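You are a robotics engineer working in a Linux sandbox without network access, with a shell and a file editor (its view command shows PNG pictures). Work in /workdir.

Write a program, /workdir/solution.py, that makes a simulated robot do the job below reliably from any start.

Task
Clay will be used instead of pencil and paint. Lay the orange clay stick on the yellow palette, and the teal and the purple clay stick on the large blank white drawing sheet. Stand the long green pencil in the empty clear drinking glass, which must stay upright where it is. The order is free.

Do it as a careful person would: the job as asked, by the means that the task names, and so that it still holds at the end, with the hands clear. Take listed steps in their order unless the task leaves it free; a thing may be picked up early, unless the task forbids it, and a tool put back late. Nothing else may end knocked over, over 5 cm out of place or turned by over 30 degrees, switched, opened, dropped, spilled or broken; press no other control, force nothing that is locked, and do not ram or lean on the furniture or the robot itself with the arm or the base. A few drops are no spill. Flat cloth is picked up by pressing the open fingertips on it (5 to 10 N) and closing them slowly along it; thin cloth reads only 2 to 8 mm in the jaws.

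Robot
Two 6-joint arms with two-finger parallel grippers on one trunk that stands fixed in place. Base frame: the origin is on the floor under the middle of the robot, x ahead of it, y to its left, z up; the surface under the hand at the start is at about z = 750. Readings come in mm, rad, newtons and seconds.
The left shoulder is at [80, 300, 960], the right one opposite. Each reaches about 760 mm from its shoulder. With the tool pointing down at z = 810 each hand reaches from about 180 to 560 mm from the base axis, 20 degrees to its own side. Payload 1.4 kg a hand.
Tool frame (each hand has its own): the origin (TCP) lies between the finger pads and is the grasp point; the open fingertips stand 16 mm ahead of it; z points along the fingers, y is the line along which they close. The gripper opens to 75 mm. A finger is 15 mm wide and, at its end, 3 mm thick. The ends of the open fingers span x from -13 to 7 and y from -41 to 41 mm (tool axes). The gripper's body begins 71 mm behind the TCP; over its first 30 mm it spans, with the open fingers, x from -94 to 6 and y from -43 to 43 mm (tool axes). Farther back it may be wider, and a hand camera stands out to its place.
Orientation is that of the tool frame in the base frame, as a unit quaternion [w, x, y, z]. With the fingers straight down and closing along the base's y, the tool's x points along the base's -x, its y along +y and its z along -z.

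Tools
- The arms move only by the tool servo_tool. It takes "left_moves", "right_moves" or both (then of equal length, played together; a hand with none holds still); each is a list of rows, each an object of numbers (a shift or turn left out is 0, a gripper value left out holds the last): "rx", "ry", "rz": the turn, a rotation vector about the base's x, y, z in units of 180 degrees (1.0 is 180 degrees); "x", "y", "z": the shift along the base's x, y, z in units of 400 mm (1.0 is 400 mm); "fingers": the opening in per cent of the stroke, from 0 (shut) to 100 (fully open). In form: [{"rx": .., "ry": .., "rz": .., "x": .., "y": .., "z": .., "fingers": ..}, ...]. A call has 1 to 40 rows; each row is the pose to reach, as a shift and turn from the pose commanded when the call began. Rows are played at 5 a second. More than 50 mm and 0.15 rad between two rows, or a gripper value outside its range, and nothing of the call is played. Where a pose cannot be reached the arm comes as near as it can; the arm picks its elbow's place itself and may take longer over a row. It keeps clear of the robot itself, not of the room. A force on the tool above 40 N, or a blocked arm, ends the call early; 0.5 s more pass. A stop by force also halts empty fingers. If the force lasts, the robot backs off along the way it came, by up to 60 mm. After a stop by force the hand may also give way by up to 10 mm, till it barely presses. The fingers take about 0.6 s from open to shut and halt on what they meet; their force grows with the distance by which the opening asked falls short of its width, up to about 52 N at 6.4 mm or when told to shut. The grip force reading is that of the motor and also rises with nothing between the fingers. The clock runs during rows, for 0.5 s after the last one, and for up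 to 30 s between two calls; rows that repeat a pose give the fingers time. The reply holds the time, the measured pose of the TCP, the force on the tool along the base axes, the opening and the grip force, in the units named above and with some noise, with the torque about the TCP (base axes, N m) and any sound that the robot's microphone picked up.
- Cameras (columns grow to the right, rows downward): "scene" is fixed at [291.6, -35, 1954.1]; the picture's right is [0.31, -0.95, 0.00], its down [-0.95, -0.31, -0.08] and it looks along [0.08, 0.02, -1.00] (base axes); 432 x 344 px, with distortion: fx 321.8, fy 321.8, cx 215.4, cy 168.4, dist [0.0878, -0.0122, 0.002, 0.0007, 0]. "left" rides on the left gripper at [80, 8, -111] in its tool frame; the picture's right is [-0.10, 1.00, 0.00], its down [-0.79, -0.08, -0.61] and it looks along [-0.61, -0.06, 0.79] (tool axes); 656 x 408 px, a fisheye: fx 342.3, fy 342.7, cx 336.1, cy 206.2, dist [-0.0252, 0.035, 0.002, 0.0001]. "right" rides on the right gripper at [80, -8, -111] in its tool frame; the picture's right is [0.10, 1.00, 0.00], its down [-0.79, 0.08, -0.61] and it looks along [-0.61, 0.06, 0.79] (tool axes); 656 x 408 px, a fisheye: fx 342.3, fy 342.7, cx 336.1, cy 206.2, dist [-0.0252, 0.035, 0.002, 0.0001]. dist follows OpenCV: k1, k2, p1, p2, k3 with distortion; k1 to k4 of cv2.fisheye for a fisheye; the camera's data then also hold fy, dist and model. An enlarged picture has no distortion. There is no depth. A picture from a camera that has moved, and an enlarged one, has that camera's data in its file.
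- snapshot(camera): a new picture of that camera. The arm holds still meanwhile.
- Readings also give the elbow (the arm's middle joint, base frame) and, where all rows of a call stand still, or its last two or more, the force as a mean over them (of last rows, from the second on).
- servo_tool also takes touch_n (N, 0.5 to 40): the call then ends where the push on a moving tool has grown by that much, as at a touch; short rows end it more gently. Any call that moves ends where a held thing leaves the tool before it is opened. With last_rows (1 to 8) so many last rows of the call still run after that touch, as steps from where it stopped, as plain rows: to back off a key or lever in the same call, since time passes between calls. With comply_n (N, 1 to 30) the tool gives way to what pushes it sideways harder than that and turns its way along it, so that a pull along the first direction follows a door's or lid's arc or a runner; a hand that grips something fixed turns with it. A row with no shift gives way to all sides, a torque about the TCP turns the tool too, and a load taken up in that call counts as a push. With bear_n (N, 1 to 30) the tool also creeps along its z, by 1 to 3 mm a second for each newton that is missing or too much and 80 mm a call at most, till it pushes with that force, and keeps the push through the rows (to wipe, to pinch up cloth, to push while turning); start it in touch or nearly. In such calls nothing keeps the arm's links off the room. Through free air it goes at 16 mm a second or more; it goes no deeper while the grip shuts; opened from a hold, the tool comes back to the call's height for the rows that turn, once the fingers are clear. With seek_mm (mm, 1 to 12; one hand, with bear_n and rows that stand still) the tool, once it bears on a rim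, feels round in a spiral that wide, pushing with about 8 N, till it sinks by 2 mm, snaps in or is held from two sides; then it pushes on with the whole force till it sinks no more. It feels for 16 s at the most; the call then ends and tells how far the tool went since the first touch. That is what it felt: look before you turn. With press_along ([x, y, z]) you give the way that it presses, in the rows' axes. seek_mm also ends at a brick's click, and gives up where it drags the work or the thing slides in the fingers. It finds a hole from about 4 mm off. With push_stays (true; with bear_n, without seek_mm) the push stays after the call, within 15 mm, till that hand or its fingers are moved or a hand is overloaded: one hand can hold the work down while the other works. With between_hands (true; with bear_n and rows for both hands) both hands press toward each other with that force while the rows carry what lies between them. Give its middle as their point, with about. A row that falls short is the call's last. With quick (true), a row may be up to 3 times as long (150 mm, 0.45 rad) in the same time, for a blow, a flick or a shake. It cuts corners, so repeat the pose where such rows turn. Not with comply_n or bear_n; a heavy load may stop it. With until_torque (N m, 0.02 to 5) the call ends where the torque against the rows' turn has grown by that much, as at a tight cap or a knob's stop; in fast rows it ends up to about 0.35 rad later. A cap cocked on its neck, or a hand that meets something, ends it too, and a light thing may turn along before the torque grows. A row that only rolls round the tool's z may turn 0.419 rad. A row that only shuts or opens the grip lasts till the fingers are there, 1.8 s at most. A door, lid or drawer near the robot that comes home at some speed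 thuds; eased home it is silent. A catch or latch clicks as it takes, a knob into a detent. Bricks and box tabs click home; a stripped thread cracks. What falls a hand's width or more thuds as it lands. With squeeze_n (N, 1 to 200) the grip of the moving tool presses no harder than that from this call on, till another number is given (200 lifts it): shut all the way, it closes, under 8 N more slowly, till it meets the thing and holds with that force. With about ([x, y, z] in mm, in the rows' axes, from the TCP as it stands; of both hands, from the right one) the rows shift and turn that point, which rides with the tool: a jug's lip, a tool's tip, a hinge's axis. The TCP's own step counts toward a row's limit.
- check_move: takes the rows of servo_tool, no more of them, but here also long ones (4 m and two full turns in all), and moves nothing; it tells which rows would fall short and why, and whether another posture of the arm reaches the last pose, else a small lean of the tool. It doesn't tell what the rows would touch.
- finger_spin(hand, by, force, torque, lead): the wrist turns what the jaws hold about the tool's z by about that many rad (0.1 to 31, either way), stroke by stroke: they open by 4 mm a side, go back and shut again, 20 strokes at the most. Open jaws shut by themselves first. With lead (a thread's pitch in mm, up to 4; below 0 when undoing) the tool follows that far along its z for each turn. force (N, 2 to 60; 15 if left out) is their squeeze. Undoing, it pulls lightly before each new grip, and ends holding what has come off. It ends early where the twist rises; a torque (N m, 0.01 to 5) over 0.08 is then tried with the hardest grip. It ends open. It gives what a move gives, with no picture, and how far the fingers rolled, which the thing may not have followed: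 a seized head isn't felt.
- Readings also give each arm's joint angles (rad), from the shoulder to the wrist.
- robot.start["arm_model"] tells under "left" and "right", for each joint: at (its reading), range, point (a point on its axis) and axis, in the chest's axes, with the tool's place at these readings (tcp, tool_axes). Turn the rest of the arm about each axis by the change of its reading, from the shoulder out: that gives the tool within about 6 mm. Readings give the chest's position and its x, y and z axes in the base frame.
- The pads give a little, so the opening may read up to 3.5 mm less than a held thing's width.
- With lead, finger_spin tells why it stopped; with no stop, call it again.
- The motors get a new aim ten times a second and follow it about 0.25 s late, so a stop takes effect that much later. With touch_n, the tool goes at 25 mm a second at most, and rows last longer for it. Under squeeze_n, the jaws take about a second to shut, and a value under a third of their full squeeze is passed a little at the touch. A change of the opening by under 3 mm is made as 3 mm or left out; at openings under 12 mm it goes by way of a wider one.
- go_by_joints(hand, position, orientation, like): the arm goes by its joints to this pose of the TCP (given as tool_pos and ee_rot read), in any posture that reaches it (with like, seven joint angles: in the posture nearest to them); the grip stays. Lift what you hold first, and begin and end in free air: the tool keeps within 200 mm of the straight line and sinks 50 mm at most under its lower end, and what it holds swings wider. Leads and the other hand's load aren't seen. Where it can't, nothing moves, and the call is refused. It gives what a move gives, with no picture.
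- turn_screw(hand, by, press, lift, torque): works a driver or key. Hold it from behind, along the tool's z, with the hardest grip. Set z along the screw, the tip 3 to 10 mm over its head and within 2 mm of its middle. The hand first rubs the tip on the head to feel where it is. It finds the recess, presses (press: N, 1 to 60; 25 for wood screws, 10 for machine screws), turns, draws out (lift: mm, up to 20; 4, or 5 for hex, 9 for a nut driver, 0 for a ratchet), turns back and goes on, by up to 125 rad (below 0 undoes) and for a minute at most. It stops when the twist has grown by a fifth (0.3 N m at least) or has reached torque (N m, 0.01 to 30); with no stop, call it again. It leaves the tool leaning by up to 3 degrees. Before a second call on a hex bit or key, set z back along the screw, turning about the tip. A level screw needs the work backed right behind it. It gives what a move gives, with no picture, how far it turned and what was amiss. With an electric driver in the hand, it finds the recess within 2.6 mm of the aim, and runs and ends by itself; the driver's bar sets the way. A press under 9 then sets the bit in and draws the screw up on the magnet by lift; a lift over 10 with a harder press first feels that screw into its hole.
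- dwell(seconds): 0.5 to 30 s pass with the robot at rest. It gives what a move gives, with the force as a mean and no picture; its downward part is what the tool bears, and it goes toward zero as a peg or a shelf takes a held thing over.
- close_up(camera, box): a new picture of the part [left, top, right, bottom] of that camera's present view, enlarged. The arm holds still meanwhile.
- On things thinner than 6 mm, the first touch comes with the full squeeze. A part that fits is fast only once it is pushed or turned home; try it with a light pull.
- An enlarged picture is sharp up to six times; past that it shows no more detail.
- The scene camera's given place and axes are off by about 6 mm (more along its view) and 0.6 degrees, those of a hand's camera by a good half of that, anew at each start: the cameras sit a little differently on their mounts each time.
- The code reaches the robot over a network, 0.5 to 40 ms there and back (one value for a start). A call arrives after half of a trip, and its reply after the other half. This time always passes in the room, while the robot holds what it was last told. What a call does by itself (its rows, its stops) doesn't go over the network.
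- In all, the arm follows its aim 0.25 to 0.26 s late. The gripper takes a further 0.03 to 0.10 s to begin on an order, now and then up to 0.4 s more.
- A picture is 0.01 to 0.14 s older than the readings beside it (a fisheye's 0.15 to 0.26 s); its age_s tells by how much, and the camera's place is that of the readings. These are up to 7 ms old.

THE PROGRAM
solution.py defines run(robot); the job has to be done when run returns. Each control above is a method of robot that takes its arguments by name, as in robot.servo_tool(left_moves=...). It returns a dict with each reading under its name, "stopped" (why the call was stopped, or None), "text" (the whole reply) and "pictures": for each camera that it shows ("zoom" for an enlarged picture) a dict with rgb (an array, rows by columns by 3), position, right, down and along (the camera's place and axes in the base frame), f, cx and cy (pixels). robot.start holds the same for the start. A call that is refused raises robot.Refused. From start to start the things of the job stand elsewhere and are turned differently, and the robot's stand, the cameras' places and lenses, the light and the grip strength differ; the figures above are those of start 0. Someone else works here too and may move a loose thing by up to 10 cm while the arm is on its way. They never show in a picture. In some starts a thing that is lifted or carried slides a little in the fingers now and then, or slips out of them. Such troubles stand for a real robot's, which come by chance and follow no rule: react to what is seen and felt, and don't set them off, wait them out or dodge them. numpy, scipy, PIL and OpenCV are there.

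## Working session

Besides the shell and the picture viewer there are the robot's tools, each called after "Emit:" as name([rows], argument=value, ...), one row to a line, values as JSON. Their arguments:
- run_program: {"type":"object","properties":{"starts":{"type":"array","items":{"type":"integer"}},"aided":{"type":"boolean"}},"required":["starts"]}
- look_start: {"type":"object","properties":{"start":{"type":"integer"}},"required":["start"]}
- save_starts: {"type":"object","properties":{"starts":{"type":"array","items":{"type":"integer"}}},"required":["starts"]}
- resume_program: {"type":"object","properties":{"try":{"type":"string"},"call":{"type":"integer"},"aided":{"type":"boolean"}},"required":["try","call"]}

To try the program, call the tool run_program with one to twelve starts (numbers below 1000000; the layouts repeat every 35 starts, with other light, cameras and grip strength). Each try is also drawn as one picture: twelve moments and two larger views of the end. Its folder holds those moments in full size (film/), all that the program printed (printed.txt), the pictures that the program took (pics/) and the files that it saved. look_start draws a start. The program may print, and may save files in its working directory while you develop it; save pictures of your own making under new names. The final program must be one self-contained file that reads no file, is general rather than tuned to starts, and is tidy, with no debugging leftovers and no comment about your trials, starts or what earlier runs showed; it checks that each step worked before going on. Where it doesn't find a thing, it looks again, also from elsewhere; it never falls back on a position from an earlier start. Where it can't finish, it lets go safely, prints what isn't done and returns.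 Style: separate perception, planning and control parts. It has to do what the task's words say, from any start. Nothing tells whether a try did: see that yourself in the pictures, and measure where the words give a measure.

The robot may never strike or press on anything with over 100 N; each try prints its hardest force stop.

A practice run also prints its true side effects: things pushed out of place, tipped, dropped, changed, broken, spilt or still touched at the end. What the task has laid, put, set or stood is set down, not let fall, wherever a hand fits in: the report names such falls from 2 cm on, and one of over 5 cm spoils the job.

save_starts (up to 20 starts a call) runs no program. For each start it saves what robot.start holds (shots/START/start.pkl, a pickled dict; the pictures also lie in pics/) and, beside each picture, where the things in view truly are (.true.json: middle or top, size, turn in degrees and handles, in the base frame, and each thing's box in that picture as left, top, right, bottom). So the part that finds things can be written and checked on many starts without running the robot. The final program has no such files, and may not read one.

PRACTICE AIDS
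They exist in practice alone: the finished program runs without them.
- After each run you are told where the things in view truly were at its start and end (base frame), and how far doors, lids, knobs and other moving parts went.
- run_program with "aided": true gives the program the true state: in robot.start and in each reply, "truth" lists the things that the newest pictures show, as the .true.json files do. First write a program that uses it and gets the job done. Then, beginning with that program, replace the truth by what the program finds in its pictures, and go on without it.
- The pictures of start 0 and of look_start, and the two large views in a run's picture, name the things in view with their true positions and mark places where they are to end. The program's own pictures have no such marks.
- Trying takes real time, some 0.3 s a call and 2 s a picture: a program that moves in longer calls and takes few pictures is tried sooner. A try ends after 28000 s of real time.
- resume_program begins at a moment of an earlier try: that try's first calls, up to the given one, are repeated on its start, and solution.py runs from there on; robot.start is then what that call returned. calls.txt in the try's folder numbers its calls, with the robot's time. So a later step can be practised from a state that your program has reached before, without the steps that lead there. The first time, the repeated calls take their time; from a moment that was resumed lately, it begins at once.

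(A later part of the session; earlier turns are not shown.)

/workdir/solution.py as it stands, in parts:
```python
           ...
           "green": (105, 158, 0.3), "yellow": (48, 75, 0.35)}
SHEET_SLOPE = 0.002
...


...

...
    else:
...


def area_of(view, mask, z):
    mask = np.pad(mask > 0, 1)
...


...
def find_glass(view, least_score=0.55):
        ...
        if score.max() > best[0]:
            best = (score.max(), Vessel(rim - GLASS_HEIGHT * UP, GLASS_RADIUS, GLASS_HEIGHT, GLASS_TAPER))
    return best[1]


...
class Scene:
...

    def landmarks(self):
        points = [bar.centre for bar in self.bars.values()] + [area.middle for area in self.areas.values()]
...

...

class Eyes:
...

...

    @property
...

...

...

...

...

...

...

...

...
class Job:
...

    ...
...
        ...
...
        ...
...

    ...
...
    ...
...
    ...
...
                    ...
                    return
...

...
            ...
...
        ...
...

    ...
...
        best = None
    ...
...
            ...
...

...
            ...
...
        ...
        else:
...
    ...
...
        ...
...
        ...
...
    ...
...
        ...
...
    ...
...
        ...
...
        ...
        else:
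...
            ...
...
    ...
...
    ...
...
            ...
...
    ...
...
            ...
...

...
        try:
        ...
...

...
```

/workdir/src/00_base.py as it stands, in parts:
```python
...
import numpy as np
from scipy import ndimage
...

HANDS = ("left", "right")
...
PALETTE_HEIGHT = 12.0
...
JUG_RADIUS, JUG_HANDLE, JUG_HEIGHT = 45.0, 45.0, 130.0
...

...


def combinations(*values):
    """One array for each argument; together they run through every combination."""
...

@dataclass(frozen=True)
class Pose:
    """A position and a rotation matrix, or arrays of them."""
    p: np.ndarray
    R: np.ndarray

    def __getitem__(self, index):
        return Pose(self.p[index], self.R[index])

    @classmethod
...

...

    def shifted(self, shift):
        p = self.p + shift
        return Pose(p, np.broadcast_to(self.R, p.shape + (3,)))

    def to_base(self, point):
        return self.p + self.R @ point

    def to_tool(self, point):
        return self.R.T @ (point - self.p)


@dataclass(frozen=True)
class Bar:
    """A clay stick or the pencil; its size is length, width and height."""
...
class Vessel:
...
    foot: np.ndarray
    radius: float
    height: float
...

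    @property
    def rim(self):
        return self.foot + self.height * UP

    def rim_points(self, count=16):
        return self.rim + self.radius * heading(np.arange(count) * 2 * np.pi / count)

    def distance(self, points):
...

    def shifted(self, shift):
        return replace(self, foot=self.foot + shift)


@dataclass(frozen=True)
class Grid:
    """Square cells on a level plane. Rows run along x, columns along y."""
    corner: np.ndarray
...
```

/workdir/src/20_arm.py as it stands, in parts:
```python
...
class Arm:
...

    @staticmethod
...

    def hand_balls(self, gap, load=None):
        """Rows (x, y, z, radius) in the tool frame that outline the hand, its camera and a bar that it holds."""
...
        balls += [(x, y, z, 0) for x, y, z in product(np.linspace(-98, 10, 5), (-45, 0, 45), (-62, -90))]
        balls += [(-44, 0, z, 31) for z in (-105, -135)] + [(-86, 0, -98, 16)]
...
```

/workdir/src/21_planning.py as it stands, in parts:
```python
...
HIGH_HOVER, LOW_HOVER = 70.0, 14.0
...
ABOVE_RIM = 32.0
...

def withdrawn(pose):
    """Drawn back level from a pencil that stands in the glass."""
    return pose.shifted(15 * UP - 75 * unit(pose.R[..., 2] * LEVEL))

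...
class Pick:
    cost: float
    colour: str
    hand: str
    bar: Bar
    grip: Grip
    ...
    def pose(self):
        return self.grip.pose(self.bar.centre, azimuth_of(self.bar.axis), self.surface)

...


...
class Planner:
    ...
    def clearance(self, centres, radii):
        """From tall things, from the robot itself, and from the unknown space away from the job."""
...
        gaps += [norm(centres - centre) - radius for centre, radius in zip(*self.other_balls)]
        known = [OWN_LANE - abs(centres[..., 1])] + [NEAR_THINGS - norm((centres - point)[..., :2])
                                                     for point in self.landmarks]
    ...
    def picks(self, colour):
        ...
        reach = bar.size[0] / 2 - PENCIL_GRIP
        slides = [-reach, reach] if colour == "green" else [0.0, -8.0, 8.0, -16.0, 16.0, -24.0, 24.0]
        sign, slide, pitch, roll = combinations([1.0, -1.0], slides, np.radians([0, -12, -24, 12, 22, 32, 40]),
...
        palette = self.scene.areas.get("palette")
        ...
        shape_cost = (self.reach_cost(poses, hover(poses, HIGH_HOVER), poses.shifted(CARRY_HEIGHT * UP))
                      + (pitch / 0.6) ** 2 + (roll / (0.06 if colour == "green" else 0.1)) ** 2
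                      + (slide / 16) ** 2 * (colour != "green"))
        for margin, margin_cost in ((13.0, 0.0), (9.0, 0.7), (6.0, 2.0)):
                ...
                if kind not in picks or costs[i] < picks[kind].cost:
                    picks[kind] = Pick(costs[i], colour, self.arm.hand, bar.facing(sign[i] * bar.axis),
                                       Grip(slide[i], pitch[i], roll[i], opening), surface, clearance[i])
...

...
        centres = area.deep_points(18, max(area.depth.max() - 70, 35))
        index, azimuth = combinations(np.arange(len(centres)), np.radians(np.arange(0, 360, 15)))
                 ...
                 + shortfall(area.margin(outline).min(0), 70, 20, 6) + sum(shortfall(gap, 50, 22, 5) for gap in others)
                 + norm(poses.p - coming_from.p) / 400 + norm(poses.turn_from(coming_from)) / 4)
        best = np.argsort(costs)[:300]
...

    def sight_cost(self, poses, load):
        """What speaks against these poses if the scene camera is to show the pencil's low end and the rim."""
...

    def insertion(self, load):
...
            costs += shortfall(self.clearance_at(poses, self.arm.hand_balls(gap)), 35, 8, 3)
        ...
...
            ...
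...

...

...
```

```bash
cd /workdir && python - <<'E'
s=open('src/00_base.py').read()
s=s.replace('''GLASS_RADIUS, GLASS_HEIGHT, GLASS_FLOOR = 31.0, 132.0, 9.0''','''GLASS_RADIUS, GLASS_TAPER, GLASS_HEIGHT, GLASS_FLOOR = 31.0, 0.04, 132.0, 9.0''')
s=s.replace('''    """An upright cylinder."""
    foot: np.ndarray
    radius: float
    height: float
''','''    """An upright round thing that narrows from its rim downward by taper mm a mm."""
    foot: np.ndarray
    radius: float
    height: float
    taper: float = 0.0
''')
s=s.replace('''        return beyond(norm((points - self.foot)[..., :2]) - self.radius, points[..., 2] - self.rim[2])
''','''        above = points[..., 2] - self.rim[2]
        return beyond(norm((points - self.foot)[..., :2]) - self.radius - self.taper * np.minimum(above, 0), above)
''')
s=s.replace("from scipy import ndimage, optimize\nfrom scipy.spatial.transform import Rotation\n","from scipy import ndimage\nfrom scipy.spatial.transform import Rotation, Slerp\n")
s=s.replace('''    def shifted(self, shift):
        p = self.p + shift
''','''    @classmethod
    def joined(cls, *paths):
        return cls(np.concatenate([np.reshape(path.p, (-1, 3)) for path in paths]),
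                   np.concatenate([np.reshape(path.R, (-1, 3, 3)) for path in paths]))

    def turn_from(self, other):
        return turn_vector(self.R @ np.swapaxes(other.R, -1, -2))

    def shifted(self, shift):
        p = self.p + shift
''')
open('src/00_base.py','w').write(s)

s=open('src/10_perception.py').read()
s=s.replace("Vessel(rim - GLASS_HEIGHT * UP, GLASS_RADIUS, GLASS_HEIGHT))","Vessel(rim - GLASS_HEIGHT * UP, GLASS_RADIUS, GLASS_HEIGHT, GLASS_TAPER))")
s=s.replace('''    def landmarks(self):''','''    @property
    def complete(self):
        return all(self.has_goal(colour) and (colour in self.bars or self.is_done(colour)) for colour in GOALS)

    def filled_in(self, earlier, sightings):
        """With the goals and vessels of an earlier look, and bars seen by a hand, where none were found."""
        earlier = earlier or self
        return replace(self, bars={**sightings, **self.bars}, areas={**earlier.areas, **self.areas},
                       glass=self.glass or earlier.glass, jugs=self.jugs or earlier.jugs)

    def covers(self, points):
        """Which of the points lie on or close to a thing of the job."""
        gaps = [bar.distance(points) - 25 for bar in self.bars.values()]
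        gaps += [-area.margin(points) - 10 for area in self.areas.values()]
        gaps += [vessel.distance(points) - 50 for vessel in self.vessels()]
        return np.min([np.ones(len(points)), *gaps], 0) < 0

    def landmarks(self):''')
s+='''

class Eyes:
    """Takes the pictures. The scene camera's given place is corrected by a shift that the hands' cameras reveal."""

    def __init__(self, robot, hands):
        self.robot, self.hands, self.shift = robot, hands, np.zeros(3)

    @property
    def overview(self):
        return Picture(self.robot.start["pictures"]["scene"], self.shift)

    def workspace(self):
        """Points on the table that the hands may reach and the scene camera can show."""
        x, y = combinations(np.arange(WORKSPACE[0][0] + 90, WORKSPACE[1][0] - 80, 30.0),
                            np.arange(WORKSPACE[0][1] + 60, WORKSPACE[1][1] - 60, 30.0))
        points, overview = np.stack([x, y, np.full_like(x, TABLE_Z)], -1), self.overview
        behind_plate = box_distance(onto_plane(overview.position, points, PLATE[1, 2]), PLATE) < 12
        return points[overview.shows(points, border=4) & ~behind_plate]

    def _enlarge(self, pixel, zoom):
        reply = self.robot.close_up(camera="scene", box=self.overview.box_at(pixel, zoom))
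        picture = Picture(reply["pictures"]["zoom"], self.shift)
        picture.hidden |= picture.outline(np.array(list(product(*(PLATE + [[-5], [5]]).T))))
        return picture

    def _without_arms(self, picture, margin):
        for hand in self.hands:
            centres, radii = hand.balls(hand.arm.hand_balls(hand.gap))
            picture.hide_balls(centres, radii + margin)
        return picture

    def close_up(self, point, zoom):
        return self._without_arms(self._enlarge(self.overview.project(point), zoom), 8)

    def close_ups(self, points):
        """Enlarged parts of the scene camera's view that together show the points."""
        overview = self.overview
        middles = np.stack(combinations(*[[0.2, 0.5, 0.8]] * 2), -1) * overview.size
        needed = np.unique(norm((overview.project(points)[:, None] - middles) / overview.size).argmin(1))
        return [self._without_arms(self._enlarge(middle, 2.5), 14) for middle in middles[needed]]

    def from_hand(self, hand):
        picture = Picture(self.robot.snapshot(camera=hand.name)["pictures"][hand.name])
        fingers = hand.arm.finger_points(hand.gap)
        picture.hide_gripper([hand.pose.p + finger @ hand.pose.R.T for finger in fingers])
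        return picture
'''
s=s.replace('''SHEET_SLOPE = 0.002
''','''SHEET_SLOPE = 0.002
WORKSPACE = ((100.0, -600.0), (860.0, 760.0))
''')
open('src/10_perception.py','w').write(s)

s=open('src/00_base.py').read()
s=s.replace('''def combinations(''','''def box_distance(points, box):
    return beyond(*np.moveaxis(abs(points - box.mean(0)) - np.ptp(box, axis=0) / 2, -1, 0))


def combinations(''')
open('src/00_base.py','w').write(s)

s=open('src/20_arm.py').read()
a=s[s.index("    def hand_balls("):s.index("        balls += [(x, y, z, 0) for x, y, z in")]
s=s.replace(a,'''    @staticmethod
    def finger_points(gap):
        """For each finger, points on its faces in the tool frame."""
        return np.array([[(x, side * (gap / 2 + y), z) for z, back, front, thick in FINGER_SECTIONS for y in (0, thick)
                          for x in np.linspace(back, front, 2 + int((front - back) / 22))] for side in (-1, 1)])

    def hand_balls(self, gap, load=None):
        """Rows (x, y, z, radius) in the tool frame that outline the hand, its camera and a bar that it holds."""
        balls = [(*point, 0) for point in self.finger_points(gap).reshape(-1, 3)]
''')
open('src/20_arm.py','w').write(s)

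s=open('src/21_planning.py').read()
s=s.replace('''        gaps = [vessel.distance(centres) for vessel in self.vessels]
        gaps.append(beyond(*np.moveaxis(abs(centres - PLATE.mean(0)) - np.ptp(PLATE, axis=0) / 2, -1, 0)))
''','''        gaps = [vessel.distance(centres) for vessel in self.vessels] + [box_distance(centres, PLATE) + 8]
''')
s=s.replace("[0.0, -9.0, 9.0, -18.0, 18.0]","[0.0, -8.0, 8.0, -16.0, 16.0, -24.0, 24.0]").replace("np.radians([0, -8, 8]))","np.radians([0, -7, 7, -13, 13]))")
s=s.replace("(roll / 0.1) ** 2 + (slide / 16) ** 2 * (colour != \"green\"))","(roll / (0.06 if colour == \"green\" else 0.1)) ** 2\n                      + (slide / 16) ** 2 * (colour != \"green\"))")
s=s.replace("norm(turn_vector(poses.R @ coming_from.R.T)) / 4","norm(poses.turn_from(coming_from)) / 4")
s=s.replace('''self.route_risk(Pose(np.concatenate([leg.p for leg in legs]),
                                         np.concatenate([leg.R for leg in legs])), in_tool)''','''self.route_risk(Pose.joined(*legs), in_tool)''')
s=s.replace('''        risk = (np.maximum(55 - clearance, 0) / 15) ** 2 + (np.maximum(0.2 - slack, 0) / 0.1) ** 2
''','''        risk = sum((np.maximum(lack, 0)) ** 2 for lack in ((55 - clearance) / 15, (0.2 - slack) / 0.1, (16 - height) / 5))
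''')
a=s[s.index("    @staticmethod\n    def upright"):s.index("    def sight_cost")]
s=s.replace(a,'')
a=s[s.index("    def insertion("):s.index("    def finish_cost")]
s=s.replace(a,'''    def insertion(self, load):
        """How to hold the pencil for a look at its low end, and how to lower it into the glass."""
        glass = self.scene.glass
        azimuth, *lean = combinations(np.radians(np.arange(0, 360, 7.5)), *[np.radians([0, -6, 6])] * 2, [0.0])
        stances = Stance(azimuth, np.stack(lean, -1))
        above, seated = stances.above(load, glass), stances.seated(load, glass)
        costs = self.reach_cost(above, seated, withdrawn(seated)) + (norm(stances.lean) / 0.08) ** 2
        for poses, gap in ((above, load.size[1]), (seated, PENCIL_RELEASE), (withdrawn(seated), PENCIL_RELEASE)):
            costs += shortfall(self.clearance_at(poses, self.arm.hand_balls(gap)), 35, 8, 3)
        swing, *more = combinations(np.radians([0, -15, 15]), *[np.radians([0, -10, 10, -20, 20])] * 2, [0.0])
        more, plans = np.stack(more, -1), []
        for i in np.argsort(costs)[:min(14, np.isfinite(costs).sum())]:
            looks = Stance(azimuth[i] + swing, stances.lean[i] + more)
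            poses = looks.above(load, glass)
            total = (costs[i] + self.reach_cost(poses) + self.sight_cost(poses, load) + (norm(more) / 0.22) ** 2
                     + (swing / 0.3) ** 2 + shortfall(self.clearance_at(poses, self.arm.hand_balls(0.0)), 50, 20, 3))
            if np.isfinite(total.min()):
                plans.append(Insertion(total.min(), looks[total.argmin()], stances[i]))
        return min(plans, key=lambda plan: plan.cost, default=None)

''')
s=s.replace('''            plan = self.insertion(pick.grip.load(pick.bar.size))
            return plan[0].cost if plan else np.inf
        goal = self.spot(colour, self.scene.areas[GOALS[colour]], pick.grip, pick.bar.size, pick.pose)
        return goal.cost if goal else np.inf
''','''            plan = self.insertion(pick.grip.load(pick.bar.size))
        else:
            plan = self.spot(pick, self.scene.areas[GOALS[colour]])
        return plan.cost if plan else np.inf
''')
s=s.replace('''    def finish_cost(self, colour, pick):
        """What it costs to bring the bar to its goal after this pick."""
        if colour == "green":''','''    def finish_cost(self, pick):
        """What it costs to bring the bar to its goal after this pick."""
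        if pick.colour == "green":''').replace("self.scene.areas[GOALS[colour]])\n        return plan","self.scene.areas[GOALS[pick.colour]])\n        return plan").replace("self.finish_cost(colour, pick)","self.finish_cost(pick)")
s=s.replace('''    def spot(self, colour, area, grip, size, coming_from):
        """The pose at which the held bar lies on the area, well inside it and apart from other things."""
''','''    def spot(self, pick, area):
        """The pose at which the picked bar lies on the area, well inside it and apart from other things."""
        colour, grip, size, coming_from = pick.colour, pick.grip, pick.bar.size, pick.pose
''')
s=s.replace('''    cost: float
    hand: str
''','''    cost: float
    colour: str
    hand: str
''').replace("Pick(costs[i], self.arm.hand,","Pick(costs[i], colour, self.arm.hand,")
s=s.replace('''@dataclass(frozen=True)
class Goal:''','''@dataclass(frozen=True)
class Stance:
    """How a held pencil stands: the hand's turn round it, and its lean as a rotation vector."""
    azimuth: np.ndarray
    lean: np.ndarray

    def __getitem__(self, index):
        return Stance(self.azimuth[index], self.lean[index])

    def pose(self, load, low_end):
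        across = unit(np.cross(load.axis, [0.0, 1.0, 0.0]))
        R = turn(self.lean) @ tool_rotation(self.azimuth) @ np.array([np.cross(across, load.axis), across, load.axis])
        return Pose(low_end - R @ load.at(load.size[0] / 2), R)

    def above(self, load, glass):
        return self.pose(load, glass.rim + ABOVE_RIM * UP)

    def seated(self, load, glass):
        return self.pose(load, glass.foot + GLASS_FLOOR * UP - np.cross(self.lean, 0.4 * glass.height * UP))


@dataclass(frozen=True)
class Insertion:
    cost: float
    look: Stance
    lower: Stance


@dataclass(frozen=True)
class Goal:''')
a=s[s.index("\n\ndef withdrawn"):]
s=s.replace(a,'')
s=s.replace('''@dataclass(frozen=True)
class Grip:''',a.lstrip('\n')+'''

@dataclass(frozen=True)
class Grip:''')
s=s.replace("PENCIL_GRIP = 32.0","PENCIL_GRIP, PENCIL_RELEASE = 32.0, 50.0")
open('src/21_planning.py','w').write(s)
E
cat > src/30_control.py <<'E'


# ---------------------------------------------------------------- control

FREE_STEP, CARRY_STEP, FINE_STEP, TURN_STEP = 32.0, 20.0, 8.0, 0.1
FEEL_STEP = 3.0
STICK_SQUEEZE, PENCIL_SQUEEZE = 5.0, 20.0


class Link:
    """The connection to the robot, with its newest readings."""

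    def __init__(self, robot):
        self.robot, self.readings = robot, robot.start

    def servo(self, **arguments):
        try:
            self.readings = self.robot.servo_tool(**arguments)
        except self.robot.Refused as refusal:
            raise Trouble(f"a move was refused: {refusal}") from refusal
        if self.readings["stopped"]:
            raise Trouble(f"a move was stopped: {self.readings['stopped']}")


def resampled(path, step):
    """The path in even steps that are short enough for rows, beginning with its first pose."""
    effort = np.maximum(norm(np.diff(path.p, axis=0)) / step, norm(path[1:].turn_from(path[:-1])) / TURN_STEP)
    along = np.r_[0, np.cumsum(effort + 1e-4)]
    marks = np.linspace(0, along[-1], int(np.ceil(along[-1])) + 1)
    return Pose(np.stack([np.interp(marks, along, values) for values in path.p.T], -1),
                Slerp(along, Rotation.from_matrix(path.R))(marks).as_matrix())


class Hand:
    """Moves one hand. The soft arm lags behind its commands, so every move is reckoned from the measured pose."""

    def __init__(self, link, name):
        self.link, self.name, self.arm = link, name, Arm(link.robot.start, name)
        self.load = None

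    @property
    def pose(self):
        w, x, y, z = self.link.readings[f"{self.name}_ee_rot"]
        return Pose(np.array(self.link.readings[f"{self.name}_tool_pos"], float),
                    Rotation.from_quat([x, y, z, w]).as_matrix())

    @property
    def gap(self):
        return self.link.readings[f"{self.name}_finger_gap"]

    @property
    def outline(self):
        return self.arm.hand_balls(self.gap, self.load)

    def balls(self, in_tool):
        return self.arm.balls(self.arm.posture(self.pose), in_tool)

    def holds(self, bar):
        return 2.5 < self.gap < max(bar.size[1:]) + 5

    def _play(self, rows, **options):
        self.link.servo(**{f"{self.name}_moves": rows}, **options)
        if self.load and not self.holds(self.load):
            raise Trouble("the load has left the fingers")

    def follow(self, path, step=None):
        poses = resampled(Pose.joined(self.pose, path), step or (CARRY_STEP if self.load else FREE_STEP))
        for first in range(0, len(poses.p) - 1, 40):
            part = poses[first + 1:first + 41]
            values = np.hstack([(part.p - poses.p[first]) / 400, part.turn_from(poses[first]) / np.pi])
            self._play([dict(zip(("x", "y", "z", "rx", "ry", "rz"), row)) for row in values.tolist()])

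    def shift(self, shift):
        self.follow(self.pose.shifted(shift), FINE_STEP)

    def is_at(self, goal, tolerance):
        return norm(goal.p - self.pose.p) < tolerance and norm(goal.turn_from(self.pose)) < tolerance / 80

    def settle(self, goal, tolerance=2.5):
        """Go straight to a pose nearby, and correct what friction leaves."""
        for _ in range(4):
            if self.is_at(goal, tolerance):
                return
            self.follow(goal, FINE_STEP)
        if not self.is_at(goal, 12):
            raise Trouble("the hand does not get to its place")

    def touch_down(self, goal):
        """Sink onto whatever lies at about the goal. Returns how far above the goal the hand was stopped."""
        self.settle(goal.shifted(10 * UP))
        pressed = 0.0
        while pressed < 2 * FEEL_STEP + max(self.pose.p[2] - goal.p[2] - 4, 0) / 2:
            before = self.pose.p
            if before[2] < goal.p[2] - 22:
                raise Trouble("nothing bears the hand")
            self.shift(-FEEL_STEP * UP + (0.0 if pressed else 0.5) * (goal.p - before) * LEVEL)
            sunk = before[2] - self.pose.p[2]
            pressed = pressed + FEEL_STEP - max(sunk, 0) if sunk < FEEL_STEP / 2 else 0.0
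        height = self.pose.p[2] - goal.p[2]
        self.shift(pressed * UP)
        return height

    def rise_to(self, z):
        """Creep up till the hand is no lower than that."""
        for _ in range(4):
            if self.pose.p[2] < z:
                self.shift(2.0 * UP)

    def set_opening(self, opening):
        self.load = None
        self._play([{"fingers": 100 * min(opening / FULL_OPENING, 1.0)}])

    def grip(self, load):
        squeeze = PENCIL_SQUEEZE if load.size == PENCIL_SIZE else STICK_SQUEEZE
        for _ in range(4):
            before = self.gap
            self._play([{"fingers": 0.0}], squeeze_n=squeeze)
            if before - self.gap < 1.0:
                break
        if not self.holds(load):
            raise Trouble("the fingers did not get hold of it")
        self.load = load
E
cat > src/40_task.py <<'E'


# ---------------------------------------------------------------- the job

NAMES = {"orange": "orange clay stick", "teal": "teal clay stick", "purple": "purple clay stick", "green": "pencil"}
MOST_ROUNDS = 18


class Job:
    """Looks, picks the next thing, brings it to its goal, and looks again, till all is seen to be done."""

    def __init__(self, robot):
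        link = Link(robot)
        self.hands = {name: Hand(link, name) for name in HANDS}
        self.eyes = Eyes(robot, list(self.hands.values()))
        self.scene = None
        self.pick = None
        self.sightings = {}
        self.fallen = set()

    def planner(self, hand):
        other, = (other for other in self.hands.values() if other is not hand)
        return Planner(hand.arm, other.balls(HAND_HULL), self.eyes.overview.position, self.scene)

    def travel(self, hand, goal):
        legs = self.planner(hand).route(hand.pose, goal, hand.outline, 4.0 if hand.load else 0.0)
        if not legs:
            raise Trouble("there is no clear way")
        for leg in legs:
            if norm(np.ptp(leg.p, axis=0)) > 3 or norm(leg[-1].turn_from(leg[0])) > 0.03:
                hand.follow(leg)
        if not hand.is_at(goal, 35):
            raise Trouble("the hand did not arrive")

    # Looking

    def stand_clear(self, points):
        """Park the arms where they hide few of the points."""
        for hand in self.hands.values():
            planner = self.planner(hand)
            park = planner.park(points, hand.outline)
            parked = hand.pose.p[2] > PARK_HEIGHT - 25 and norm((hand.pose.p - hand.arm.base) * LEVEL) < 230
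            if park and not (parked and planner.hiding(hand.pose, points) <= planner.hiding(park.pose, points)):
                self.travel(hand, park.pose)

    def survey(self):
        """Look at the places of the things, and at the whole table if that does not show them all."""
        table, rims = (TopView(*WORKSPACE, z, 1.25) for z in (TABLE_Z + STICK_SIZE[2] / 2, TABLE_Z + GLASS_HEIGHT))
        everywhere = self.eyes.workspace()
        for wanted in ([everywhere[self.scene.covers(everywhere)]] if self.scene else []) + [everywhere]:
            for _ in range(3):
                wanted = wanted[~table.sees(wanted)]
                if len(wanted) < 3:
                    break
                self.stand_clear(wanted)
                for picture in self.eyes.close_ups(wanted):
                    table.add(picture)
                    rims.add(picture)
                if table.sees(wanted).sum() < 3:
                    break
            scene = Scene.read(table, rims, self.eyes.overview.position)
            if scene.complete or self.holder():
                break
        self.scene = scene.filled_in(self.scene, self.sightings)

    def search_by_hand(self, colour):
        """Look over the table with the hands' cameras for a bar that the scene camera does not show."""
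        for hand in self.hands.values():
            hand.set_opening(FULL_OPENING)
            lookouts = self.planner(hand).lookouts()
            for index in range(len(lookouts.p)):
                self.travel(hand, lookouts[index])
                ahead = (hand.pose.p - 130 * hand.pose.R[:, 0]) * LEVEL + (TABLE_Z + STICK_SIZE[2] / 2) * UP
                bar = find_bar(TopView.around(ahead, 260, 1.25, self.eyes.from_hand(hand)), colour)
                if bar:
                    self.sightings[colour] = bar
                    return
        raise Trouble(f"the {NAMES[colour]} is not to be seen")

    def sight(self, hand, pick):
        """The pick, moved to where the hand's camera shows its bar."""
        expected = pick.bar.centre * LEVEL + (pick.surface + pick.bar.size[2] / 2) * UP
        view = TopView.around(expected, 130, 0.8, self.eyes.from_hand(hand))
        bar = find_bar(view, pick.colour, 0.2, pick.pose.to_base(PINCH) if pick.colour == "green" else None)
        if not bar:
            self.sightings.pop(pick.colour, None)
            raise Trouble(f"the {NAMES[pick.colour]} is not where it was")
        return replace(pick, bar=replace(bar.facing(pick.bar.axis), size=pick.bar.size))

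    def check_glass(self):
        """Make sure, as far as the arms leave it in view, that the glass is still where the plans have it."""
        glass = self.scene.glass
        view = TopView.around(glass.rim, 150, 1.0, self.eyes.close_up(glass.rim, 4))
        found = find_glass(view)
        if norm(found.foot - glass.foot) > 12 if found else view.sees(glass.rim_points()).mean() > 0.9:
            raise Trouble("the glass is not where it was")

    def recalibrate(self, shift):
        self.eyes.shift = self.eyes.shift + shift * LEVEL
        self.scene = self.scene.shifted(shift * LEVEL)

    # Picking

    def undone(self):
        return [colour for colour in GOALS if colour in self.fallen or not self.scene.is_done(colour)]

    def holder(self):
        return next((hand for hand in self.hands.values() if hand.load), None)

    def choose(self):
        """The easiest pick. The pencil comes late, as it makes the glass a bigger obstacle."""
        best = None
        for colour, hand in product(self.undone(), self.hands.values()):
            if colour in self.scene.bars and self.scene.has_goal(colour):
                handicap = 8.0 if colour == "green" else 0.0
                pick = self.planner(hand).best_pick(colour, (best.cost if best else np.inf) - handicap)
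                best = replace(pick, cost=pick.cost + handicap) if pick else best
        return best

    def approach(self, hand, pick):
        """Hover over the bar and see it from there. A great difference may be a move or the scene camera's error."""
        hand.set_opening(pick.grip.opening + 20)
        self.travel(hand, hover(pick.pose, HIGH_HOVER))
        seen = self.sight(hand, pick)
        shift = (seen.pose.p - pick.pose.p) * LEVEL
        if norm(shift) < np.clip(pick.clearance - 12, 10, 30) and seen.bar.axis @ pick.bar.axis > np.cos(0.2):
            self.check_glass()
            return seen
        self.sightings[pick.colour] = seen.bar
        self.stand_clear(pick.bar.points())
        again = find_bar(TopView.around(pick.bar.centre, 200, 1.25, self.eyes.close_up(pick.bar.centre, 2.5)), pick.colour)
        if again and norm(again.centre - pick.bar.centre) < 4 and norm(shift) < 45:
            self.recalibrate(shift)
        raise Trouble(f"the {NAMES[pick.colour]} lies elsewhere than expected")

    def fetch(self, planned):
        hand = self.hands[planned.hand]
        pick = self.approach(hand, planned)
        hand.set_opening(pick.grip.opening)
        for _ in range(4):
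            hand.settle(hover(pick.pose, LOW_HOVER), 4)
            aimed, pick = pick, self.sight(hand, pick)
            if norm(pick.pose.p - aimed.pose.p) > 20:
                raise Trouble(f"the {NAMES[pick.colour]} has moved")
            felt = self.sight(hand, replace(pick, surface=pick.surface + hand.touch_down(pick.pose)))
            if felt.is_met_at(hand.pose):
                break
            pick = replace(felt, surface=pick.surface if felt.surface > planned.surface + 7 else felt.surface)
        else:
            raise Trouble(f"the fingers do not get round the {NAMES[pick.colour]}")
        self.recalibrate(felt.pose.p - planned.pose.p)
        if pick.colour != "green":
            hand.rise_to(felt.pose.p[2] + 1)
        self.pick = felt
        self.sightings.pop(pick.colour, None)
        hand.grip(pick.grip.load(pick.bar.size))
        hand.follow(hand.pose.shifted(CARRY_HEIGHT * UP), FINE_STEP)

    # Putting down

    def set_down(self, hand, pose):
        hand.touch_down(pose)
        hand.set_opening(hand.gap + 18)
        hand.follow(hand.pose.shifted(CARRY_HEIGHT * UP), FINE_STEP)

    def lay_stick(self, hand):
        goal = GOALS[self.pick.colour]
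        spot = self.planner(hand).spot(self.pick, self.scene.areas[goal])
        if not spot:
            raise Trouble(f"no spot on the {goal} is within reach")
        self.travel(hand, spot.pose.shifted((CARRY_HEIGHT - 8) * UP))
        stick = hand.load.in_base(spot.pose)
        view = TopView.around(stick.centre, 70, 1.0, self.eyes.from_hand(hand))
        if not is_free(view, stick, self.pick.colour):
            raise Trouble(f"the spot on the {goal} has changed")
        self.check_glass()
        self.set_down(hand, spot.pose)

    def measure_pencil(self, hand):
        """Correct the held pencil's direction and the glass's place by one picture that shows both."""
        glass, pencil = self.scene.glass, hand.load.in_base(hand.pose)
        picture = self.eyes.close_up(glass.rim, 5)
        view = TopView.around(glass.rim, 110, 0.8, picture)
        found = find_glass(view, 0.45)
        if norm(found.foot - glass.foot) > 10 if found else view.sees(glass.rim_points()).mean() > 0.5:
            raise Trouble("the glass is not where it was")
        end = find_pencil_end(picture, pencil)
        if end is None:
            raise Trouble("the pencil's low end is not to be seen")
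        held_at = pencil.at(-abs(self.pick.grip.slide))
        axis = unit(end - held_at)
        hand.load = Bar(held_at + axis * abs(self.pick.grip.slide), axis, pencil.size).in_tool(hand.pose)
        self.scene = replace(self.scene, glass=found or glass)

    def stand_pencil(self, hand):
        plan = self.planner(hand).insertion(hand.load)
        if not plan:
            raise Trouble("the pencil can't be brought over the glass")
        self.check_glass()
        self.travel(hand, plan.look.above(hand.load, self.scene.glass).shifted(15 * UP))
        for _ in range(5):
            hand.settle(plan.look.above(hand.load, self.scene.glass), 4)
            self.measure_pencil(hand)
            if hand.is_at(plan.look.above(hand.load, self.scene.glass), 8):
                break
        else:
            raise Trouble("the pencil does not come to rest over the glass")
        above, seated = plan.lower.above(hand.load, self.scene.glass), plan.lower.seated(hand.load, self.scene.glass)
        hand.settle(above, 4)
        try:
            for share in (0.35, 0.7):
                hand.settle(above.shifted(share * (seated.p - above.p)), 5)
            if hand.touch_down(seated) > 25:
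                raise Trouble("the pencil does not reach the bottom of the glass")
        except Trouble:
            self.drop_lost_load(hand)
            hand.follow(above, FINE_STEP)
            raise
        hand.set_opening(PENCIL_RELEASE)
        self.scene = replace(self.scene, pencil_stands=True)
        hand.follow(withdrawn(hand.pose), FINE_STEP)

    # The whole

    def drop_lost_load(self, hand):
        if hand.load and not hand.holds(hand.load):
            hand.load = None
            if self.pick.colour != "green":
                self.fallen.add(self.pick.colour)

    def recover(self):
        """After trouble, bring the hands off the table."""
        for hand in self.hands.values():
            self.drop_lost_load(hand)
            if hand.pose.p[2] < TABLE_Z + CARRY_HEIGHT:
                if not hand.load:
                    hand.set_opening(hand.gap + 12)
                hand.follow(hand.pose.shifted(CARRY_HEIGHT * UP), FINE_STEP)

    def advance(self):
        """Bring one thing to its goal."""
        if not self.holder():
            pick = self.choose()
            missing = [colour for colour in self.undone() if colour not in self.scene.bars]
            if missing and (not pick or pick.colour == "green"):
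                return self.search_by_hand(missing[0])
            if not pick:
                raise Trouble("no grip is within reach")
            self.fetch(pick)
        (self.stand_pencil if self.pick.colour == "green" else self.lay_stick)(self.holder())
        self.fallen.discard(self.pick.colour)

    def work(self):
        for hand in self.hands.values():
            hand.follow(hand.pose.shifted(max(PARK_HEIGHT - hand.pose.p[2], 0) * UP))
        for _ in range(MOST_ROUNDS):
            try:
                self.recover()
                self.survey()
                if not self.holder() and not self.undone():
                    return
                self.advance()
            except Trouble as trouble:
                print(f"Looking again, as {trouble}.")

    def wind_up(self):
        """Put back what is still held, take the hands away, and tell what is not done."""
        try:
            self.recover()
            hand = self.holder()
            if hand:
                self.travel(hand, self.pick.pose.shifted(CARRY_HEIGHT * UP))
                self.set_down(hand, self.pick.pose)
            self.stand_clear(self.scene.landmarks())
        except Trouble as trouble:
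            print(f"Could not clear away, as {trouble}.")
        for colour in self.undone():
            print(f"Not done: the {NAMES[colour]} has not been seen at the {GOALS[colour]}.")


def run(robot):
    job = Job(robot)
    job.work()
    job.wind_up()
E
python - <<'E'
s=open('/workdir/src/21_planning.py').read()
s=s.replace('''        return self.grip.pose(self.bar.centre, azimuth_of(self.bar.axis), self.surface)
''','''        return self.grip.pose(self.bar.centre, azimuth_of(self.bar.axis), self.surface)

    def is_met_at(self, pose):
        """Whether fingers at that pose stand on both sides of the right part of the bar."""
        miss = pose.to_base(PINCH) - self.pose.to_base(PINCH)
        spare = (self.grip.opening - self.bar.size[1]) / 2
        along = 5.0 if abs(self.grip.slide) > 12 else 10.0
        return abs(miss @ self.bar.axis) < along and abs(miss @ np.cross(UP, self.bar.axis)) < max(spare - 3, 3.5)
''')
open('/workdir/src/21_planning.py','w').write(s)
s=open('/workdir/src/10_perception.py').read()
s=s.replace('''def area_of(''','''def is_free(view, stick, colour):
    """Whether the surface round the place meant for a held stick looks like its goal: yellow, or white."""
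    cells = view.grid.point(np.moveaxis(np.indices(view.shape), 0, -1))
    held = cv2.dilate(view.mask(colour).astype(np.uint8), disc(4 / view.step)) > 0
    near = (stick.distance(cells) < 20) & view.seen & ~held
    if GOALS[colour] == "palette":
        fitting = view.mask("yellow")
    else:
        fitting = (view.rgb.min(2) > 0.35) & (np.ptp(view.rgb, axis=2) < 0.2)
    return (near & ~fitting).sum() <= 0.15 * near.sum()


def area_of(''')
open('/workdir/src/10_perception.py','w').write(s)
E
cat > dev/hook.py <<'E'


# ---- dev hook (not in the final file)
import pickle as _pk, time as _tm, functools as _ft, traceback as _tb
_T=[]; _LOG=[]; _D=[0]
def _f(v):
    if isinstance(v,Pose):
        if v.p.ndim>1: return f"path->{_f(v[-1])}"
        z=v.R[:,2]; return f"P{np.round(v.p,1).tolist()}tilt{np.degrees(np.arccos(-z[2])):.0f}"
    if isinstance(v,Pick): g=v.grip; return f"Pick({v.colour},{v.hand},cost{v.cost:.1f},c{v.clearance:.0f},{_f(v.bar)},s{g.slide:.0f} p{np.degrees(g.pitch):.0f} r{np.degrees(g.roll):.0f} o{g.opening:.0f} surf{v.surface:.1f})"
    if isinstance(v,Bar): return f"Bar{np.round(v.centre,1).tolist()}{np.round(v.axis,2).tolist()}"
    if isinstance(v,Vessel): return f"V{np.round(v.foot[:2],1).tolist()}"
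    if isinstance(v,Hand): return v.name
    if isinstance(v,Goal): return f"Goal({v.cost:.1f},{_f(v.pose)})"
    if isinstance(v,Insertion): return f"Ins({v.cost:.1f} look{np.degrees(v.look.azimuth):.0f}{np.round(np.degrees(v.look.lean[:2]))} low{np.degrees(v.lower.azimuth):.0f}{np.round(np.degrees(v.lower.lean[:2]))})"
    if isinstance(v,Scene): return ' '.join([f"{k[:2]}{np.round(b.centre[:2]).tolist()}" for k,b in v.bars.items()]+[f"{k[:2]}{np.round(a.middle[:2]).tolist()}" for k,a in v.areas.items()]+[_f(v.glass),*map(_f,v.jugs),f"stands={v.pencil_stands}"])
    if isinstance(v,np.ndarray): return str(np.round(v,1).tolist()) if v.size<7 else f"arr{v.shape}"
    if isinstance(v,(float,np.floating)): return f"{v:.1f}"
    if v is None or isinstance(v,(str,int,bool,np.bool_)): return str(v)
    return type(v).__name__
def _say(s): _T.append(f"{len(_LOG):3} "+' '*_D[0]+s)
def _wrap(fn,name,after=None,skip=1):
    @_ft.wraps(fn)
    def w(*a,**k):
        _say(f"{name}({', '.join(map(_f,a[skip:]))})"); _D[0]+=1; n=len(_T)
        try: r=fn(*a,**k)
        except Trouble as e: _say(f"!! {e}"); raise
        finally: _D[0]-=1
        s=(_f(r) if r is not None else '')+(' '+after(*a) if after else '')
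        if len(_T)==n: _T[-1]+=' = '+s
        elif s: _say(f" = {s}")
        return r
    return w
for _c,_ns in ((Job,'travel stand_clear search_by_hand sight check_glass recalibrate choose fetch set_down lay_stick stand_pencil wind_up nudge'),(Hand,'settle touch_down rise_to'),(Planner,'')):
    for _n in _ns.split():
        if hasattr(_c,_n): setattr(_c,_n,_wrap(getattr(_c,_n),_n))
Job.survey=_wrap(Job.survey,'survey',lambda j:_f(j.scene))
Job.measure_pencil=_wrap(Job.measure_pencil,'measure',lambda j,h:f"{_f(h.load)} low {_f(h.load.in_base(h.pose).at(93.5))} {_f(j.scene.glass)}")
Hand.grip=_wrap(Hand.grip,'grip',lambda h,l:f"gap {h.gap} F {h.link.readings[h.name+'_gripper_force']}")
Hand.set_opening=_wrap(Hand.set_opening,'open',lambda h,l:f"gap {h.gap}")
Hand.follow=_wrap(Hand.follow,'.',lambda h,p,*a:f"err{_f(h.pose.p-np.reshape(p.p,(-1,3))[-1])} at z{h.pose.p[2]} F{h.link.readings[h.name+'_wrist_force']} gap {h.gap}")
find_pencil_end=_wrap(find_pencil_end,'find_end')
class _Proxy:
    def __init__(s,r): s._r=r; s.start=r.start; s.Refused=r.Refused
    def __getattr__(s,n):
        def call(**k):
            r=getattr(s._r,n)(**k); c={a:b for a,b in r.items() if a!='pictures'}
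            c['pictures']={a:{x:y for x,y in p.items() if x!='rgb'} for a,p in (r.get('pictures') or {}).items()}
            _LOG.append((n,k,c)); return r
        return call
_run=run
def run(robot):
    t=_tm.time()
    try: _run(_Proxy(robot))
    except Exception: _T.append(_tb.format_exc()); print(_T[-1][-700:])
    finally:
        open('trace.txt','w').write('\n'.join(_T)); _pk.dump(_LOG,open('log.pkl','wb')); print(f"calls {len(_LOG)} real {_tm.time()-t:.0f}s")
E
cat > dev/build.sh <<'E'
#!/bin/sh
cd /workdir; cat src/*.py > solution.py; [ "$1" = dev ] && cat dev/hook.py >> solution.py; python -c "import solution" && wc -l solution.py; rm -rf __pycache__
E
chmod +x dev/build.sh; sed -i 's/750\*S.UP,31.,132.)/750*S.UP,31.,132.,.04)/' dev/fake.py; dev/build.sh dev; python dev/t_plan.py "[0,1,2,3,21]"; df -h /workdir | tail -1
```

```text
1528 solution.py
 0 or:r 14.5 c24 p-24 r0 s24 o37     te:l  1.4 c74 p32 r0 s0 o45       pu:l  0.5 c86 p12 r0 s0 o45       gr:r 12.6 c25 p40 r0 s-62 o26      2.3
 1 or NONE                           te:l  0.7 c95 p0 r0 s0 o45        pu:l  0.7 c70 p-12 r0 s0 o45      gr:l 18.8 c16 p12 r0 s-62 o34      1.3
 2 or:r 18.2 c19 p-24 r-7 s24 o37    te:l  1.4 c75 p32 r0 s0 o45       pu:l  0.5 c86 p12 r0 s0 o45       gr:r  5.4 c46 p-12 r-7 s62 o34     1.4
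 3 or:r  2.1 c70 p22 r0 s0 o45       te:l  1.4 c64 p32 r0 s0 o45       pu:l  0.5 c86 p12 r0 s0 o45       gr:l  5.7 c84 p0 r7 s62 o34        2.1
21 or:r 22.6 c12 p-24 r-7 s24 o31    te:l  1.9 c78 p40 r0 s0 o45       pu:l  0.5 c70 p12 r0 s0 o45       gr:r  1.6 c71 p-12 r0 s62 o34      2.0
/dev/vda        252G  1.7G   80G   3% /
```

Emit:
run_program(starts=[3], aided=true)

```text
start 3: the program ran to its end; ended at 224 s after 227 calls; force stops 0; side effects: none; picture: runs/006_start3/film.png
truly, at the start (base frame, mm): clay stick middle [474.0, -205.0, 755.0]; paint palette middle [310.0, -369.0, 756.0], turned -130.0 degrees; clay stick middle [587.0, 21.0, 755.0]; drawing sheet middle [410.0, 99.0, 750.0], its own corners [[585.0, 147.0, 750.0], [423.0, 281.0, 750.0], [234.0, 52.0, 750.0], [396.0, -82.0, 750.0]], 100% lying open; clay stick middle [516.0, 276.0, 755.0]; pencil middle [460.0, -35.0, 753.0], turned 40.0 degrees; water glass middle [629.0, -127.0, 816.0], turned 35.0 degrees; mobile phone middle [305.0, -153.0, 754.0], turned 142.0 degrees; phone power button middle [273.0, -174.0, 754.0], slid to -0.0 (shut 0.0, open 1.0); water jug middle [589.0, -405.0, 815.0], turned 175.0 degrees; phone volume button middle [250.0, -155.0, 754.0], slid to -0.0 (shut 0.0, open 1.0); paint box middle [700.0, -269.0, 758.0], turned 47.0 degrees; modelling clay box middle [717.0, 231.0, 760.0], turned 140.0 degrees; clay tray middle [717.0, 230.0, 754.0], slid to -0.0 (shut 0.0, open 150.0); pale paper sheet middle [757.0, 141.0, 750.0], its own corners [[935.0, 105.0, 750.0], [850.0, 297.0, 750.0], [579.0, 176.0, 750.0], [664.0, -16.0, 750.0]], 100% lying open; clay box flap middle [778.0, 180.0, 759.0], turned to 0.0 degrees (shut 0.0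, open 170.0)
truly, at the end (base frame, mm): clay stick middle [311.0, -356.0, 767.0]; paint palette middle [316.0, -365.0, 756.0], turned -130.0 degrees; clay stick middle [426.0, 110.0, 755.0]; drawing sheet middle [419.0, 105.0, 750.0], its own corners [[595.0, 153.0, 751.0], [433.0, 287.0, 750.0], [243.0, 58.0, 750.0], [405.0, -76.0, 750.0]], 100% lying open; clay stick middle [468.0, 162.0, 755.0]; pencil middle [644.0, -132.0, 847.0], turned 140.0 degrees; water glass middle [629.0, -127.0, 816.0], turned 35.0 degrees; phone volume button middle [250.0, -155.0, 754.0], slid to -0.0 (shut 0.0, open 1.0); mobile phone middle [305.0, -153.0, 754.0], turned 142.0 degrees; water jug middle [589.0, -405.0, 815.0], turned 175.0 degrees
truly, parts that move: phone power button slides from 0 (shut) to 1 (open) mm: -0 at the start, -0 to -0 on the way, -0 at the end; phone volume button slides from 0 (shut) to 1 (open) mm: -0 at the start, -0 to -0 on the way, -0 at the end; clay tray slides from 0 (shut) to 150 (open) mm: -0 at the start, -0 to -0 on the way, -0 at the end; clay box flap turns from 0 (shut) to 170 (open) degrees: 0 at the start, 0 to 0 on the way, 0 at the end
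Looking again, as the pencil's low end is not to be seen.
calls 227 real 420s
```

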